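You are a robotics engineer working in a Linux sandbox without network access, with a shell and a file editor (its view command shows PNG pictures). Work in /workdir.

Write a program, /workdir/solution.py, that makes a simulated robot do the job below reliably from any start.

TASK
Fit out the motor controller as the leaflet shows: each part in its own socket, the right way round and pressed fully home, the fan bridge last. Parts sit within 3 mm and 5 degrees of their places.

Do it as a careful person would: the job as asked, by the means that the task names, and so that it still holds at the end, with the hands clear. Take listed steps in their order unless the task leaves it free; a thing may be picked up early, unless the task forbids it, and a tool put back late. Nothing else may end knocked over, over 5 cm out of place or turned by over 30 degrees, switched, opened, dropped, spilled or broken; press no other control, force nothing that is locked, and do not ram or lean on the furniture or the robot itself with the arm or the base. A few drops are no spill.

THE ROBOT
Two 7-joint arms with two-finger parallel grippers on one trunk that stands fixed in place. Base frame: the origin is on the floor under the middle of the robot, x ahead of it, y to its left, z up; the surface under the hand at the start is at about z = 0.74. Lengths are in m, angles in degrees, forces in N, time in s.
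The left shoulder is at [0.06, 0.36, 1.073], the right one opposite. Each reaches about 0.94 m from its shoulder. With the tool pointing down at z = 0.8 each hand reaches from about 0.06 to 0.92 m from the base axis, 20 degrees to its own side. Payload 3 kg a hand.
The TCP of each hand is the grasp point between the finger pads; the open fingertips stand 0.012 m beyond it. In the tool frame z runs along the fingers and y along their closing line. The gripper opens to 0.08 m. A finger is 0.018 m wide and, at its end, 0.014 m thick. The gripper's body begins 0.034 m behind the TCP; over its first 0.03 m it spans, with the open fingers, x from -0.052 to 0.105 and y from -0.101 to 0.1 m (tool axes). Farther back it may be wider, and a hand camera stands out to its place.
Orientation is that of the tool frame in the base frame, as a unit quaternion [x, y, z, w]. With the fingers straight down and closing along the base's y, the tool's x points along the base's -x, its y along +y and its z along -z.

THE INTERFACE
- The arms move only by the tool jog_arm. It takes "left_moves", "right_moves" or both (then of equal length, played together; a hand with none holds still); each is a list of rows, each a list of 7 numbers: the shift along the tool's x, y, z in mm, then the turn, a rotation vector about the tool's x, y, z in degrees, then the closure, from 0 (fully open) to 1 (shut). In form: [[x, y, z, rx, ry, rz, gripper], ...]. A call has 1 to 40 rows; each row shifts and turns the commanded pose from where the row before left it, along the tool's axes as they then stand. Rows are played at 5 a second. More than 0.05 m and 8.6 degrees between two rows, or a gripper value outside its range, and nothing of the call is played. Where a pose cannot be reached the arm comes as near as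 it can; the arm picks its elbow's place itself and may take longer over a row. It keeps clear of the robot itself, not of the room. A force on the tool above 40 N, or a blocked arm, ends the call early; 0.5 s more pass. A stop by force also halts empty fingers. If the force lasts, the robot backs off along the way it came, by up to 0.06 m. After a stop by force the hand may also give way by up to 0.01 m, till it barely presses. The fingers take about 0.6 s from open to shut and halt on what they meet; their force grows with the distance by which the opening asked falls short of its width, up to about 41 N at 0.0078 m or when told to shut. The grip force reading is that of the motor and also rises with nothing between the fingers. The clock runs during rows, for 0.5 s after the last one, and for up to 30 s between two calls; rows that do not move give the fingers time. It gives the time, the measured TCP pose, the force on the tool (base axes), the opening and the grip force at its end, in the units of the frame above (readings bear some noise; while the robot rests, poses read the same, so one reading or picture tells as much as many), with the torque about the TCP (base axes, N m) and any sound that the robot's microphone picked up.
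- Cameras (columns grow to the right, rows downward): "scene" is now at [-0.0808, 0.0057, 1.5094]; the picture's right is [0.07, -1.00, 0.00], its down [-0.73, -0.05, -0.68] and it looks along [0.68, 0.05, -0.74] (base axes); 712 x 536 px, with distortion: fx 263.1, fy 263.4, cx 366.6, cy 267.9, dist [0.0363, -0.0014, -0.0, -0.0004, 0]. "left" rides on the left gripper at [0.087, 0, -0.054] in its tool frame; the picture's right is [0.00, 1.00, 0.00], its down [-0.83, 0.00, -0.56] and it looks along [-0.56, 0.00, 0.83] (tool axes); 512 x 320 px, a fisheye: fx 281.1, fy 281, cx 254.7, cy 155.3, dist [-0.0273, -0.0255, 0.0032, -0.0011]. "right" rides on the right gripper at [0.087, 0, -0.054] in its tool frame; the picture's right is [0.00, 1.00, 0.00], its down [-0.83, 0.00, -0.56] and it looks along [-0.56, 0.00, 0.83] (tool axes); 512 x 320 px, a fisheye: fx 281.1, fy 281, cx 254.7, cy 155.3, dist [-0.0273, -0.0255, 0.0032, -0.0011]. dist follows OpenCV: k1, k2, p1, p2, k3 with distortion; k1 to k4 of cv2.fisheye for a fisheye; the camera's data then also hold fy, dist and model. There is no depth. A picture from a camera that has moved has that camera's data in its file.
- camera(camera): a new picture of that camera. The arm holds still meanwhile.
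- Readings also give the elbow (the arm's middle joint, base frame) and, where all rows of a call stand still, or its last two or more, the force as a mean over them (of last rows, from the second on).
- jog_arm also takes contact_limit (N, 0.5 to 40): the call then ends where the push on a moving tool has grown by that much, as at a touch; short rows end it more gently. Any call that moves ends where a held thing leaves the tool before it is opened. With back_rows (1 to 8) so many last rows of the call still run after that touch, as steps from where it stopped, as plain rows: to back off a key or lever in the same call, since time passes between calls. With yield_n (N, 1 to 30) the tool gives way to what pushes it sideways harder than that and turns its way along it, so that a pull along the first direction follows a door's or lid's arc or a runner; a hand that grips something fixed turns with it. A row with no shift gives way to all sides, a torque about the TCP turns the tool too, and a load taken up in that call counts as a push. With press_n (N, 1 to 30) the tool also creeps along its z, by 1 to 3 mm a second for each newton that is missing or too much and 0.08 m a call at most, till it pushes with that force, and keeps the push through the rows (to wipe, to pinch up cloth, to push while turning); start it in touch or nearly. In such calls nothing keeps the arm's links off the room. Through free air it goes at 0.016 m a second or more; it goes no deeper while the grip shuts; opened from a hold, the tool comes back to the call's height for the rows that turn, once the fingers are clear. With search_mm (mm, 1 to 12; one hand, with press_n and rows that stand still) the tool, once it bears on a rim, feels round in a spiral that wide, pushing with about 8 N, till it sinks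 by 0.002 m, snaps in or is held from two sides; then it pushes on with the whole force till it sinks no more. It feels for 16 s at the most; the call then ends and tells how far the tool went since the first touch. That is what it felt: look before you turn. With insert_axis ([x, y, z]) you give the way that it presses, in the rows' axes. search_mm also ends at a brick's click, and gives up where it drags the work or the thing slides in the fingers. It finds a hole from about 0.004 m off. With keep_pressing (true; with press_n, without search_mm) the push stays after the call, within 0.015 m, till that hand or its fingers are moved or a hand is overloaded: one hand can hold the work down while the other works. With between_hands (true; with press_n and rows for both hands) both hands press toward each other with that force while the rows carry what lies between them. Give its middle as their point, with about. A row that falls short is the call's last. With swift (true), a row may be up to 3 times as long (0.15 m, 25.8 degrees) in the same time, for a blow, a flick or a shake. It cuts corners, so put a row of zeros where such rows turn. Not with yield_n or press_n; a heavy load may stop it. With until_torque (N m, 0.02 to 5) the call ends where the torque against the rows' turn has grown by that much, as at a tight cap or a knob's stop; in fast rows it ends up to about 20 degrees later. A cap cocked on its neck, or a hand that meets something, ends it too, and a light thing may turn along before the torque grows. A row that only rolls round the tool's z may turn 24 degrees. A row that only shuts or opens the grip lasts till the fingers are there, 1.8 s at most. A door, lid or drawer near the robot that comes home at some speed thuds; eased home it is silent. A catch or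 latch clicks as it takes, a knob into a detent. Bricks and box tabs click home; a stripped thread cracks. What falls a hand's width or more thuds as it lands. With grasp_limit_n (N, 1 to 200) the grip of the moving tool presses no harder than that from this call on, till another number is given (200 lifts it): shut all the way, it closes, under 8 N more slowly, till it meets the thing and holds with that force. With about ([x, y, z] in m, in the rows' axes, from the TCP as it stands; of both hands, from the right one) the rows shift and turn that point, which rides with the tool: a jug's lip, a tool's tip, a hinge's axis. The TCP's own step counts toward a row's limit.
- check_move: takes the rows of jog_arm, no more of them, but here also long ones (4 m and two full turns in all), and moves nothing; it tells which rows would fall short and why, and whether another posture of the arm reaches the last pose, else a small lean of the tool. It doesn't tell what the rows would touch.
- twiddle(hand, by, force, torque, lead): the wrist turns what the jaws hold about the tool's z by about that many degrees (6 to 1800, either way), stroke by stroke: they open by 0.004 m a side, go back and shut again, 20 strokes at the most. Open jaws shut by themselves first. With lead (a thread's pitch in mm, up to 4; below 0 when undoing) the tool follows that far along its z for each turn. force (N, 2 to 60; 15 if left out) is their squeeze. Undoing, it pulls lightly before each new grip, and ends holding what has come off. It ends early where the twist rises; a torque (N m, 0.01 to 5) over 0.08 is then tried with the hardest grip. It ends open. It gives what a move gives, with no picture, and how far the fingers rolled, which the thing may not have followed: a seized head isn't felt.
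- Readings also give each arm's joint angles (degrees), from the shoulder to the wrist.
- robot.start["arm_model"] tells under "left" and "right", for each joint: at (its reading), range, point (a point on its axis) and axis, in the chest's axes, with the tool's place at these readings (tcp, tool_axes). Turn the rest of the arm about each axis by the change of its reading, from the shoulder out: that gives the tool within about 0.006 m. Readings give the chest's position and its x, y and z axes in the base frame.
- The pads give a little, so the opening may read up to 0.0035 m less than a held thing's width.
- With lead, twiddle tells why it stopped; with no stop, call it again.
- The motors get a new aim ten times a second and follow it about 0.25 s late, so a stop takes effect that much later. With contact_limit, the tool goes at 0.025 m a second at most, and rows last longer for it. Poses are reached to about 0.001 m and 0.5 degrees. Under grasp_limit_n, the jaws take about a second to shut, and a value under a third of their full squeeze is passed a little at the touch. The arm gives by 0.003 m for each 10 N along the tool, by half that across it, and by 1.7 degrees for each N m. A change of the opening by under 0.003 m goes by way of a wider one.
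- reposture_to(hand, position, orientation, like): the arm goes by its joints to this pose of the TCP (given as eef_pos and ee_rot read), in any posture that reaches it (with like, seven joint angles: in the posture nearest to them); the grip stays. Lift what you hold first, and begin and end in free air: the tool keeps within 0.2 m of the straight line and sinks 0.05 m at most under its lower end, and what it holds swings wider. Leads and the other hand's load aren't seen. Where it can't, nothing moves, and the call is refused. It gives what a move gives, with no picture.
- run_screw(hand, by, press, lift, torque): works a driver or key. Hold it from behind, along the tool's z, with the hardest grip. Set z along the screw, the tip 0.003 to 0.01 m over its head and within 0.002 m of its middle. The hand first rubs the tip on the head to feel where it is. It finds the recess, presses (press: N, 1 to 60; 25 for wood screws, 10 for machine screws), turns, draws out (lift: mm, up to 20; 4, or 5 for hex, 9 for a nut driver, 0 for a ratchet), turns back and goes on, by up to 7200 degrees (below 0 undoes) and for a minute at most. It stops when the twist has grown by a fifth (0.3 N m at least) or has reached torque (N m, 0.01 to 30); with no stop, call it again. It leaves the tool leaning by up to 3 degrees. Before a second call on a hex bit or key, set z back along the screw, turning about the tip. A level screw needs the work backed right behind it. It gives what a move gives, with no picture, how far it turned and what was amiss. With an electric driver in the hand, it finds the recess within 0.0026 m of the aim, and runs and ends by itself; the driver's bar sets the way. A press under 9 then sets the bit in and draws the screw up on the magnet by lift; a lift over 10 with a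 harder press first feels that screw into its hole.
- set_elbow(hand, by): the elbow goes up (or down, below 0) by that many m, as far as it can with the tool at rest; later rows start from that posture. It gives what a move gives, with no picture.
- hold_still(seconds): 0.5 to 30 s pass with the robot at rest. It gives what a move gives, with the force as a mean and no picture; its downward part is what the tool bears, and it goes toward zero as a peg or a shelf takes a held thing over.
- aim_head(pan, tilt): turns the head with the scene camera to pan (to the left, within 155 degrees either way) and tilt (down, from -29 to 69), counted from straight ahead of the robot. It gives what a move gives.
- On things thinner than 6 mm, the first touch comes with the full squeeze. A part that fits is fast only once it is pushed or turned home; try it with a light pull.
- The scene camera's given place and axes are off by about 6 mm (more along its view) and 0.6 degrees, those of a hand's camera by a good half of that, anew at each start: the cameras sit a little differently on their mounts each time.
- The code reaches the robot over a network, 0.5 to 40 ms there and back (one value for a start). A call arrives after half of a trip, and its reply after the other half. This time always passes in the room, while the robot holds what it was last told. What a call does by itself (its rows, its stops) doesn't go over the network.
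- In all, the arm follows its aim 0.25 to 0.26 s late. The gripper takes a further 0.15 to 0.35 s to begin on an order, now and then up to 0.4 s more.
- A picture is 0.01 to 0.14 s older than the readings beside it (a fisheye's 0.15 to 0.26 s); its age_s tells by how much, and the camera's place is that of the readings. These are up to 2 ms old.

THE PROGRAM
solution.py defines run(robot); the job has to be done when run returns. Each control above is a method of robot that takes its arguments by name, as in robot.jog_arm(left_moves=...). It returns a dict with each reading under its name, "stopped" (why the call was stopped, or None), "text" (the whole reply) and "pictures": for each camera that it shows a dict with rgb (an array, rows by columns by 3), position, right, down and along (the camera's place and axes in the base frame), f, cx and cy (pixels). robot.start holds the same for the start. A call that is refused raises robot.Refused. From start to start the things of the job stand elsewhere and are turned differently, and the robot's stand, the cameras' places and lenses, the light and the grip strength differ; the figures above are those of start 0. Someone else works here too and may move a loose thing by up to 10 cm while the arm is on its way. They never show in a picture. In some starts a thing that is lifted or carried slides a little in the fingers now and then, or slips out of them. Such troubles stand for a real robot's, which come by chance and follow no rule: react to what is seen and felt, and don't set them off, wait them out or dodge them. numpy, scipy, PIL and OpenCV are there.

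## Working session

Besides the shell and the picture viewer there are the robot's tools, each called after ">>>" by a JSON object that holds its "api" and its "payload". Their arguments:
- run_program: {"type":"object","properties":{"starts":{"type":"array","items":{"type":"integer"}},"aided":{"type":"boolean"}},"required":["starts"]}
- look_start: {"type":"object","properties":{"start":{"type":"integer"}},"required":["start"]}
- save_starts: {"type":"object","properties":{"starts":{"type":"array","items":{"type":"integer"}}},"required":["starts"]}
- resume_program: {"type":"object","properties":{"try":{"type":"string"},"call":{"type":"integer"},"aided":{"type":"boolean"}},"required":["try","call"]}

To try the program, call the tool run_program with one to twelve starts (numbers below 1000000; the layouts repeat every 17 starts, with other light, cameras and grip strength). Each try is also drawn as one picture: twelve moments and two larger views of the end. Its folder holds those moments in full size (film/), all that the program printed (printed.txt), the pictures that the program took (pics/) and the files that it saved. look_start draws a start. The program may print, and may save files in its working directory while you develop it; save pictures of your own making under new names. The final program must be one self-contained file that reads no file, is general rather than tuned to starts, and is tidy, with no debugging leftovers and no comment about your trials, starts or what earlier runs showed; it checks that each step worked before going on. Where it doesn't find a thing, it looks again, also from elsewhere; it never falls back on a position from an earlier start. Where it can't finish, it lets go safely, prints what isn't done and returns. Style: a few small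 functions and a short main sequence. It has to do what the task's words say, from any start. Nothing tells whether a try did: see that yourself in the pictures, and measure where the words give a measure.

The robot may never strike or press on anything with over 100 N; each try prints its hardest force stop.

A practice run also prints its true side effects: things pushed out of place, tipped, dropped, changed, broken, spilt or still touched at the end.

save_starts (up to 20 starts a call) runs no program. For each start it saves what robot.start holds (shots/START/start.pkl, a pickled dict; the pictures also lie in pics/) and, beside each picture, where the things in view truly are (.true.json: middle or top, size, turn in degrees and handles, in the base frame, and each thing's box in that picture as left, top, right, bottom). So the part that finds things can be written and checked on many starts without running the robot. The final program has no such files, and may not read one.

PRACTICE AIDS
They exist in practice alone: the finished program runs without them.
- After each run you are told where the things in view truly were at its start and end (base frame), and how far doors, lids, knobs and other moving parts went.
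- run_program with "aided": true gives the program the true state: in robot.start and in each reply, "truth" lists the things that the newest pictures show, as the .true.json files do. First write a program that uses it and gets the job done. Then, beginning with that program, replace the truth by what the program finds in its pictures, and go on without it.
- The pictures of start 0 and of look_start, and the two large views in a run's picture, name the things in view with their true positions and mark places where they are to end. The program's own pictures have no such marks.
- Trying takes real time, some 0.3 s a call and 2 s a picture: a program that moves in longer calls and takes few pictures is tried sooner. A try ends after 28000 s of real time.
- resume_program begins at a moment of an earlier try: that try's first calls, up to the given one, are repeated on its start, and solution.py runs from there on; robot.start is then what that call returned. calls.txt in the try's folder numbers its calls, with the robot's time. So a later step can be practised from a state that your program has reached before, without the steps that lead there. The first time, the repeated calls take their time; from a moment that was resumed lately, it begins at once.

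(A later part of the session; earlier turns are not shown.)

>>> {"api": "run_program", "payload": {"starts": [125,126,127,128,129,130,131,132]}}

```text
start 125: the program ran to its end; ended at 952 s after 529 calls; force stops 0; side effects: none; picture: runs/035_start125/film.png
truly, at the start (base frame, m): stepper driver middle [0.698, 0.351, 0.762], turned 135.0 degrees; stepper driver middle [0.476, 0.072, 0.762], turned 154.0 degrees; stepper driver middle [0.614, 0.195, 0.762], turned -66.0 degrees; processor module middle [0.698, 0.262, 0.757], turned -123.0 degrees; green terminal plug middle [0.531, 0.347, 0.762], turned -141.0 degrees; grey terminal plug middle [0.746, 0.259, 0.752], turned 2.0 degrees; blue terminal plug middle [0.575, 0.35, 0.762], turned 85.0 degrees; orange terminal plug middle [0.731, -0.191, 0.752], turned 136.0 degrees; relay middle [0.447, -0.044, 0.767], turned -14.0 degrees; relay middle [0.446, 0.029, 0.767], turned -158.0 degrees; red fuse middle [0.574, 0.392, 0.742], turned -30.0 degrees; yellow fuse middle [0.714, 0.092, 0.752], turned 84.0 degrees; fan bridge middle [0.471, -0.186, 0.772], turned 76.0 degrees; controller main board middle [0.62, 0.02, 0.764], turned -90.0 degrees; controller board middle [0.57, 0.02, 0.75], turned -90.0 degrees; controller leaflet middle [0.901, -0.042, 0.873], turned -94.0 degrees
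truly, at the end (base frame, m): stepper driver middle [0.623, 0.096, 0.78], turned -90.0 degrees; stepper driver middle [0.623, 0.028, 0.78], turned -90.0 degrees; stepper driver middle [0.623, 0.062, 0.78], turned -90.0 degrees; processor module middle [0.576, 0.076, 0.775], turned -90.0 degrees; green terminal plug middle [0.672, 0.096, 0.779], turned -90.0 degrees; grey terminal plug middle [0.672, 0.062, 0.779], turned -90.0 degrees; blue terminal plug middle [0.672, 0.028, 0.779], turned -90.0 degrees; orange terminal plug middle [0.672, -0.066, 0.779], turned -90.0 degrees; relay middle [0.626, -0.032, 0.785], turned -90.0 degrees; relay middle [0.626, -0.068, 0.785], turned -90.0 degrees; red fuse middle [0.577, -0.02, 0.778], turned 90.0 degrees; yellow fuse middle [0.577, -0.064, 0.778], turned 90.0 degrees; fan bridge middle [0.624, 0.062, 0.79], turned 90.0 degrees
All parts are fitted.

start 126: the program ran to its end; ended at 886 s after 499 calls; force stops 0; side effects: none; picture: runs/035_start126/film.png
truly, at the start (base frame, m): stepper driver middle [0.471, 0.206, 0.762], turned -64.0 degrees; stepper driver middle [0.361, 0.265, 0.762], turned -80.0 degrees; stepper driver middle [0.488, 0.299, 0.752], turned -33.0 degrees; processor module middle [0.315, -0.008, 0.757], turned 106.0 degrees; green terminal plug middle [0.41, 0.305, 0.752], turned -95.0 degrees; grey terminal plug middle [0.319, 0.039, 0.762], turned 15.0 degrees; blue terminal plug middle [0.339, -0.092, 0.762], turned 64.0 degrees; orange terminal plug middle [0.485, -0.262, 0.762], turned -84.0 degrees; relay middle [0.611, -0.213, 0.751], turned 73.0 degrees; relay middle [0.351, -0.391, 0.767], turned -144.0 degrees; red fuse middle [0.301, 0.186, 0.752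], turned -171.0 degrees; yellow fuse middle [0.437, 0.26, 0.752], turned -8.0 degrees; fan bridge middle [0.501, -0.468, 0.767], turned 125.0 degrees; controller main board middle [0.47, -0.08, 0.764], turned -90.0 degrees; controller leaflet middle [0.764, -0.019, 0.873], turned -99.0 degrees; controller board middle [0.42, -0.08, 0.75], turned -90.0 degrees
truly, at the end (base frame, m): stepper driver middle [0.473, -0.038, 0.78], turned -90.0 degrees; stepper driver middle [0.473, -0.072, 0.78], turned -90.0 degrees; stepper driver middle [0.473, -0.004, 0.78], turned -90.0 degrees; processor module middle [0.426, -0.024, 0.775], turned -90.0 degrees; green terminal plug middle [0.522, -0.004, 0.779], turned -90.0 degrees; grey terminal plug middle [0.522, -0.038, 0.779], turned -90.0 degrees; blue terminal plug middle [0.522, -0.072, 0.779], turned -90.0 degrees; orange terminal plug middle [0.522, -0.166, 0.779], turned -90.0 degrees; relay middle [0.476, -0.132, 0.785], turned -90.0 degrees; relay middle [0.475, -0.168, 0.785], turned -90.0 degrees; red fuse middle [0.427, -0.12, 0.778], turned 90.0 degrees; yellow fuse middle [0.426, -0.163, 0.778], turned 90.0 degrees; fan bridge middle [0.474, -0.038, 0.79], turned 90.0 degrees
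All parts are fitted.

start 127: the program ran to its end; ended at 1033 s after 594 calls; force stops 0; side effects: none; picture: runs/035_start127/film.png
truly, at the start (base frame, m): stepper driver middle [0.296, 0.384, 0.748], turned -155.0 degrees; stepper driver middle [0.394, 0.158, 0.762], turned 172.0 degrees; stepper driver middle [0.462, 0.376, 0.748], turned 100.0 degrees; processor module middle [0.258, 0.13, 0.747], turned 95.0 degrees; green terminal plug middle [0.281, 0.066, 0.762], turned 31.0 degrees; grey terminal plug middle [0.591, 0.009, 0.752], turned -177.0 degrees; blue terminal plug middle [0.389, 0.226, 0.762], turned -100.0 degrees; orange terminal plug middle [0.466, -0.32, 0.762], turned 18.0 degrees; relay middle [0.476, -0.183, 0.767], turned -117.0 degrees; relay middle [0.305, -0.029, 0.767], turned -127.0 degrees; red fuse middle [0.448, 0.34, 0.742], turned -180.0 degrees; yellow fuse middle [0.351, 0.292, 0.752], turned 142.0 degrees; fan bridge middle [0.319, -0.186, 0.772], turned -120.0 degrees; controller main board middle [0.47, -0.03, 0.764], turned -90.0 degrees; controller board middle [0.42, -0.03, 0.75], turned -90.0 degrees; controller leaflet middle [0.757, 0.016, 0.873], turned -90.0 degrees
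truly, at the end (base frame, m): processor module middle [0.426, 0.026, 0.775], turned -90.0 degrees; green terminal plug middle [0.522, 0.046, 0.779], turned -90.0 degrees; grey terminal plug middle [0.522, 0.012, 0.779], turned -90.0 degrees; blue terminal plug middle [0.522, -0.022, 0.779], turned -90.0 degrees; orange terminal plug middle [0.521, -0.116, 0.779], turned -90.0 degrees; relay middle [0.476, -0.082, 0.785], turned -90.0 degrees; relay middle [0.475, -0.118, 0.785], turned -90.0 degrees; red fuse middle [0.427, -0.07, 0.778], turned -90.0 degrees; yellow fuse middle [0.426, -0.114, 0.778], turned -90.0 degrees; fan bridge middle [0.474, 0.012, 0.79], turned -90.0 degrees
Trying again with the driver Z: it has slid in the fingers
All parts are fitted.

start 128: the program ran to its end; ended at 938 s after 546 calls; force stops 0; side effects: none; picture: runs/035_start128/film.png
truly, at the start (base frame, m): stepper driver middle [0.287, 0.232, 0.762], turned 65.0 degrees; stepper driver middle [0.475, 0.097, 0.762], turned -4.0 degrees; stepper driver middle [0.314, 0.002, 0.762], turned -148.0 degrees; processor module middle [0.255, 0.136, 0.747], turned 101.0 degrees; green terminal plug middle [0.355, -0.065, 0.762], turned 120.0 degrees; grey terminal plug middle [0.471, 0.297, 0.752], turned 134.0 degrees; blue terminal plug middle [0.37, -0.135, 0.762], turned -104.0 degrees; orange terminal plug middle [0.289, -0.136, 0.762], turned 57.0 degrees; relay middle [0.599, -0.183, 0.757], turned -141.0 degrees; relay middle [0.594, -0.253, 0.757], turned -155.0 degrees; red fuse middle [0.563, 0.09, 0.752], turned 129.0 degrees; yellow fuse middle [0.597, -0.06, 0.742], turned 52.0 degrees; fan bridge middle [0.454, -0.431, 0.767],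 turned -121.0 degrees; controller leaflet middle [0.763, -0.051, 0.873], turned -81.0 degrees; controller main board middle [0.47, -0.08, 0.764], turned -90.0 degrees; controller board middle [0.42, -0.08, 0.75], turned -90.0 degrees
truly, at the end (base frame, m): stepper driver middle [0.473, -0.072, 0.78], turned -90.0 degrees; stepper driver middle [0.474, -0.038, 0.78], turned -94.0 degrees; stepper driver middle [0.472, -0.004, 0.78], turned -90.0 degrees; processor module middle [0.425, -0.024, 0.775], turned -90.0 degrees; green terminal plug middle [0.521, -0.004, 0.779], turned -90.0 degrees; grey terminal plug middle [0.521, -0.038, 0.779], turned -90.0 degrees; blue terminal plug middle [0.522, -0.072, 0.779], turned -90.0 degrees; orange terminal plug middle [0.522, -0.166, 0.779], turned -89.0 degrees; relay middle [0.476, -0.168, 0.785], turned -90.0 degrees; relay middle [0.476, -0.132, 0.785], turned -90.0 degrees; red fuse middle [0.427, -0.121, 0.778], turned 90.0 degrees; yellow fuse middle [0.427, -0.163, 0.778], turned -90.0 degrees; fan bridge middle [0.473, -0.038, 0.79], turned 90.0 degrees
All parts are fitted.

start 129: the program ran to its end; ended at 1073 s after 573 calls; force stops 0; side effects: none; picture: runs/035_start129/film.png
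truly, at the start (base frame, m): stepper driver middle [0.7, 0.085, 0.752], turned 54.0 degrees; stepper driver middle [0.37, 0.138, 0.762], turned -33.0 degrees; stepper driver middle [0.647, 0.302, 0.762], turned -127.0 degrees; processor module middle [0.452, 0.095, 0.757], turned 97.0 degrees; green terminal plug middle [0.41, 0.3, 0.762], turned 62.0 degrees; grey terminal plug middle [0.5, 0.292, 0.762], turned 59.0 degrees; blue terminal plug middle [0.581, 0.19, 0.762], turned 104.0 degrees; orange terminal plug middle [0.551, -0.439, 0.746], turned -18.0 degrees; relay middle [0.706, -0.358, 0.751], turned 84.0 degrees; relay middle [0.553, -0.358, 0.767], turned 111.0 degrees; red fuse middle [0.466, -0.064, 0.752], turned -115.0 degrees; yellow fuse middle [0.44, -0.114, 0.752], turned -126.0 degrees; fan bridge middle [0.455, -0.253, 0.772], turned -109.0 degrees; controller main board middle [0.57, -0.03, 0.764], turned -90.0 degrees; controller board middle [0.52, -0.03, 0.75], turned -90.0 degrees
truly, at the end (base frame, m): stepper driver middle [0.573, 0.046, 0.78], turned -90.0 degrees; stepper driver middle [0.573, 0.012, 0.78], turned -90.0 degrees; stepper driver middle [0.573, -0.022, 0.78], turned -90.0 degrees; processor module middle [0.526, 0.025, 0.775], turned -90.0 degrees; green terminal plug middle [0.622, 0.046, 0.779], turned -90.0 degrees; grey terminal plug middle [0.622, 0.011, 0.779], turned -90.0 degrees; blue terminal plug middle [0.622, -0.023, 0.779], turned -90.0 degrees; orange terminal plug middle [0.622, -0.117, 0.779], turned -90.0 degrees; relay middle [0.575, -0.082, 0.785], turned -90.0 degrees; relay middle [0.575, -0.118, 0.785], turned -90.0 degrees; red fuse middle [0.527, -0.07, 0.778], turned -90.0 degrees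; yellow fuse middle [0.526, -0.115, 0.778], turned -90.0 degrees; fan bridge middle [0.574, 0.012, 0.79], turned 90.0 degrees
All parts are fitted.

start 130: the program ran to its end; ended at 1050 s after 588 calls; force stops 1, the hardest at 40 N; side effects: none; picture: runs/035_start130/film.png
truly, at the start (base frame, m): stepper driver middle [0.434, 0.235, 0.762], turned -20.0 degrees; stepper driver middle [0.655, 0.135, 0.752], turned 135.0 degrees; stepper driver middle [0.639, 0.234, 0.752], turned 73.0 degrees; processor module middle [0.527, 0.261, 0.757], turned 15.0 degrees; green terminal plug middle [0.402, 0.042, 0.762], turned 133.0 degrees; grey terminal plug middle [0.298, 0.019, 0.746], turned 101.0 degrees; blue terminal plug middle [0.369, -0.173, 0.762], turned -98.0 degrees; orange terminal plug middle [0.439, -0.424, 0.762], turned -3.0 degrees; relay middle [0.645, -0.135, 0.751], turned -80.0 degrees; relay middle [0.419, -0.197, 0.767], turned 89.0 degrees; red fuse middle [0.646, 0.086, 0.742], turned -75.0 degrees; yellow fuse middle [0.365, 0.064, 0.752], turned 90.0 degrees; fan bridge middle [0.625, -0.367, 0.767], turned 104.0 degrees; controller main board middle [0.52, -0.08, 0.764], turned -90.0 degrees; controller board middle [0.47, -0.08, 0.75], turned -90.0 degrees; controller leaflet middle [0.819, -0.078, 0.873], turned -94.0 degrees
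truly, at the end (base frame, m): stepper driver middle [0.522, -0.038, 0.78], turned -90.0 degrees; stepper driver middle [0.522, -0.004, 0.78], turned -90.0 degrees; stepper driver middle [0.522, -0.072, 0.78], turned -90.0 degrees; processor module middle [0.475, -0.024, 0.775], turned -90.0 degrees; green terminal plug middle [0.571, -0.004, 0.779], turned -89.0 degrees; grey terminal plug middle [0.571, -0.037, 0.779], turned -90.0 degrees; blue terminal plug middle [0.572, -0.072, 0.779], turned -89.0 degrees; orange terminal plug middle [0.572, -0.165, 0.779], turned -90.0 degrees; relay middle [0.526, -0.131, 0.785], turned -90.0 degrees; relay middle [0.526, -0.168, 0.785], turned -89.0 degrees; red fuse middle [0.477, -0.119, 0.778], turned -90.0 degrees; yellow fuse middle [0.477, -0.164, 0.778], turned 90.0 degrees; fan bridge middle [0.523, -0.038, 0.79], turned -90.0 degrees
All parts are fitted.

start 131: the program ran to its end; ended at 1003 s after 551 calls; force stops 0; side effects: none; picture: runs/035_start131/film.png
truly, at the start (base frame, m): stepper driver middle [0.43, 0.103, 0.762], turned -9.0 degrees; stepper driver middle [0.434, 0.147, 0.762], turned 108.0 degrees; stepper driver middle [0.74, 0.276, 0.752], turned -85.0 degrees; processor module middle [0.405, 0.261, 0.747], turned 80.0 degrees; green terminal plug middle [0.441, -0.008, 0.762], turned -91.0 degrees; grey terminal plug middle [0.582, 0.36, 0.752], turned 75.0 degrees; blue terminal plug middle [0.499, 0.014, 0.762], turned 160.0 degrees; orange terminal plug middle [0.561, -0.18, 0.762], turned 19.0 degrees; relay middle [0.767, 0.133, 0.748], turned 107.0 degrees; relay middle [0.551, -0.35, 0.767], turned 40.0 degrees; red fuse middle [0.617, 0.296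, 0.752], turned -63.0 degrees; yellow fuse middle [0.461, 0.029, 0.752], turned 146.0 degrees; fan bridge middle [0.461, -0.132, 0.772], turned 48.0 degrees; controller main board middle [0.62, -0.03, 0.764], turned -90.0 degrees; controller board middle [0.57, -0.03, 0.75], turned -90.0 degrees; controller leaflet middle [0.88, -0.089, 0.873], turned -91.0 degrees
truly, at the end (base frame, m): stepper driver middle [0.623, -0.022, 0.78], turned -90.0 degrees; stepper driver middle [0.623, 0.012, 0.78], turned -90.0 degrees; processor module middle [0.576, 0.026, 0.775], turned -90.0 degrees; green terminal plug middle [0.672, 0.046, 0.779], turned -90.0 degrees; grey terminal plug middle [0.672, 0.012, 0.779], turned -90.0 degrees; blue terminal plug middle [0.672, -0.022, 0.779], turned -90.0 degrees; orange terminal plug middle [0.672, -0.116, 0.779], turned -90.0 degrees; relay middle [0.626, -0.082, 0.785], turned -90.0 degrees; relay middle [0.626, -0.118, 0.785], turned -90.0 degrees; red fuse middle [0.577, -0.07, 0.778], turned 90.0 degrees; yellow fuse middle [0.577, -0.115, 0.778], turned 90.0 degrees; fan bridge middle [0.624, 0.012, 0.79], turned -90.0 degrees
All parts are fitted.

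start 132: the program ran to its end; ended at 1080 s after 607 calls; force stops 0; side effects: none; picture: runs/035_start132/film.png
truly, at the start (base frame, m): stepper driver middle [0.504, 0.251, 0.762], turned -170.0 degrees; stepper driver middle [0.36, 0.031, 0.762], turned -142.0 degrees; stepper driver middle [0.603, -0.137, 0.752], turned 100.0 degrees; processor module middle [0.604, 0.066, 0.747], turned -68.0 degrees; green terminal plug middle [0.281, 0.119, 0.762], turned 152.0 degrees; grey terminal plug middle [0.391, 0.259, 0.762], turned 38.0 degrees; blue terminal plug middle [0.31, -0.143, 0.762], turned 168.0 degrees; orange terminal plug middle [0.32, -0.206, 0.762], turned -83.0 degrees; relay middle [0.46, -0.34, 0.767], turned -16.0 degrees; relay middle [0.56, -0.254, 0.767], turned -37.0 degrees; red fuse middle [0.521, 0.294, 0.742], turned -26.0 degrees; yellow fuse middle [0.497, 0.059, 0.752], turned 177.0 degrees; fan bridge middle [0.3, -0.268, 0.767], turned 174.0 degrees; controller main board middle [0.47, -0.08, 0.764], turned -90.0 degrees; controller board middle [0.42, -0.08, 0.75], turned -90.0 degrees; controller leaflet middle [0.759, -0.113, 0.873], turned -96.0 degrees
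truly, at the end (base frame, m): processor module middle [0.426, -0.024, 0.775], turned -90.0 degrees; green terminal plug middle [0.522, -0.004, 0.779], turned -90.0 degrees; grey terminal plug middle [0.522, -0.038, 0.779], turned -90.0 degrees; blue terminal plug middle [0.522, -0.072, 0.779], turned -90.0 degrees; orange terminal plug middle [0.522, -0.166, 0.779], turned -90.0 degrees; relay middle [0.476, -0.168, 0.785], turned -90.0 degrees; relay middle [0.476, -0.132, 0.785], turned -90.0 degrees; red fuse middle [0.427, -0.12, 0.778], turned 90.0 degrees; yellow fuse middle [0.427, -0.163, 0.778], turned -90.0 degrees; fan bridge middle [0.474, -0.038, 0.79], turned -90.0 degrees
Trying again with the claw relay: it slipped out of the fingers
Trying again with the claw relay: it slipped out of the fingers
All parts are fitted.
```

```bash
cd /workdir; cat dev/drivers.py | head -30; timeout 200 python dev/drivers.py 034_start121 034_start124 035_start127 035_start131 035_start132 035_start128; cmp solution.py keep/solution_035.py && echo same; grep -nE "open\(|truth|pickle|print\(" solution.py
```

```text
# measures the three drivers in the last pictures in which the bridge does not hide them
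import sys; sys.path.insert(0,'/workdir/dev')
from replay import *
tiles=[]
for run in sys.argv[1:]:
    r=Replay(run); b=r.calibrate(); 
    for p in b.parts[:-1]: p.fitted=True; p.pose=b.home(p)
    keys=[int(f.split('/')[-1].split('_')[0]) for f in r.files]
    vs=[r.view(k) for k in keys[-32:]]; last=vs[-1]
    def score(v): return min(match(p,[Evidence(v,b.known(but=p))],p.pose)[0] for p in b.parts[:3])
    vs=sorted(vs,key=lambda v:-score(v))[:3]
    board,_=refine(vs,[p.socket+p.shape.placed(p.seat) for p in b.parts[3:8]],b.board,(2,2,.3,.05,.05,1))
    out=[]
    for p in b.parts[:3]:
        home=board@p.seat; ev=[Evidence(v,b.known(but=p)) for v in vs]
        pose,_=refine(vs,[p.shape],home,(3,3,3,5,5,5)); t=twist(inv(home)@pose)
        out.append('%.1fmm %.1fdeg q%.2f/flipped %.2f'%(norm(p.centre(pose)-p.centre(home)),norm(t[3:]),match(p,ev,home)[1],match(p,ev,home@turn(z=180))[1]))
    print(run,[v.name for v in vs],' | '.join(out))
    col=[]
    for v in (vs[0],last):
        u,w=v.pixels(apply(board,(-42,4,15))).astype(int); im=np.pad(show(v,[],None,1),((200,200),(200,200),(0,0)))
        col.append(im[w+200-120:w+200+120,u+200-150:u+200+150])
    t=np.vstack(col).copy(); cv2.putText(t,run[4:],(4,16),0,.5,(0,255,255)); tiles.append(t)
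tiles+= [np.zeros_like(tiles[0])]*(-len(tiles)%4)
cv2.imwrite('/workdir/pics/drivers.png',np.vstack([np.hstack(tiles[k:k+4]) for k in range(0,len(tiles),4)]))
034_start121 ['428_right.png', '437_right.png', '456_right.png'] 1.7mm 1.9deg q0.43/flipped 0.25 | 0.4mm 1.7deg q0.46/flipped 0.29 | 0.5mm 0.6deg q0.53/flipped 0.35
034_start124 ['453_left.png', '461_left.png', '517_left.png'] 1.3mm 0.8deg q0.57/flipped 0.31 | 0.7mm 1.4deg q0.58/flipped 0.32 | 0.2mm 0.6deg q0.54/flipped 0.31
035_start127 ['517_right.png', '509_right.png', '544_right.png'] 0.3mm 1.2deg q0.52/flipped 0.26 | 0.1mm 0.9deg q0.46/flipped 0.24 | 0.5mm 0.9deg q0.45/flipped 0.22
035_start131 ['529_left.png', '538_left.png', '461_right.png'] 0.6mm 0.4deg q0.51/flipped 0.32 | 0.3mm 0.6deg q0.57/flipped 0.38 | 0.1mm 0.5deg q0.50/flipped 0.29
035_start132 ['594_left.png', '602_left.png', '571_right.png'] 0.7mm 0.5deg q0.53/flipped 0.34 | 0.4mm 1.1deg q0.55/flipped 0.38 | 0.2mm 0.6deg q0.49/flipped 0.30
035_start128 ['529_left.png', '521_left.png', '582_right.png'] 0.6mm 0.9deg q0.53/flipped 0.34 | 2.3mm 3.4deg q0.41/flipped 0.37 | 0.8mm 1.7deg q0.43/flipped 0.25
same
1522:                print(f'No hand can get at the {part.name} for now.')
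1528:            print(f'Trying again with the {part.name}: {trouble}')
1537:        print('Nothing is fitted: the controller board was not found.')
1550:    print('Not fitted: ' + ', '.join(missing) if missing else 'All parts are fitted.')
```

View /workdir/pics/drivers.png

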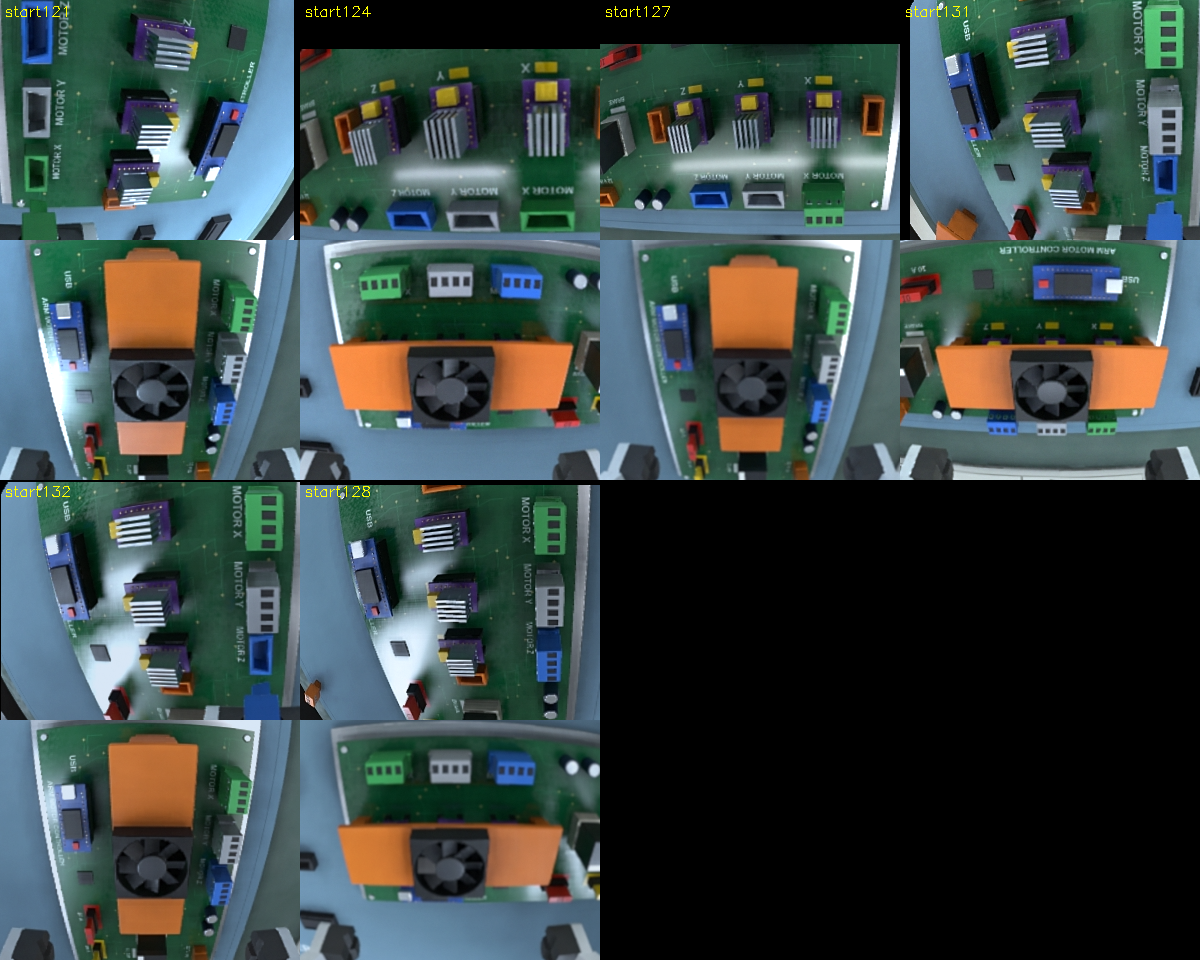

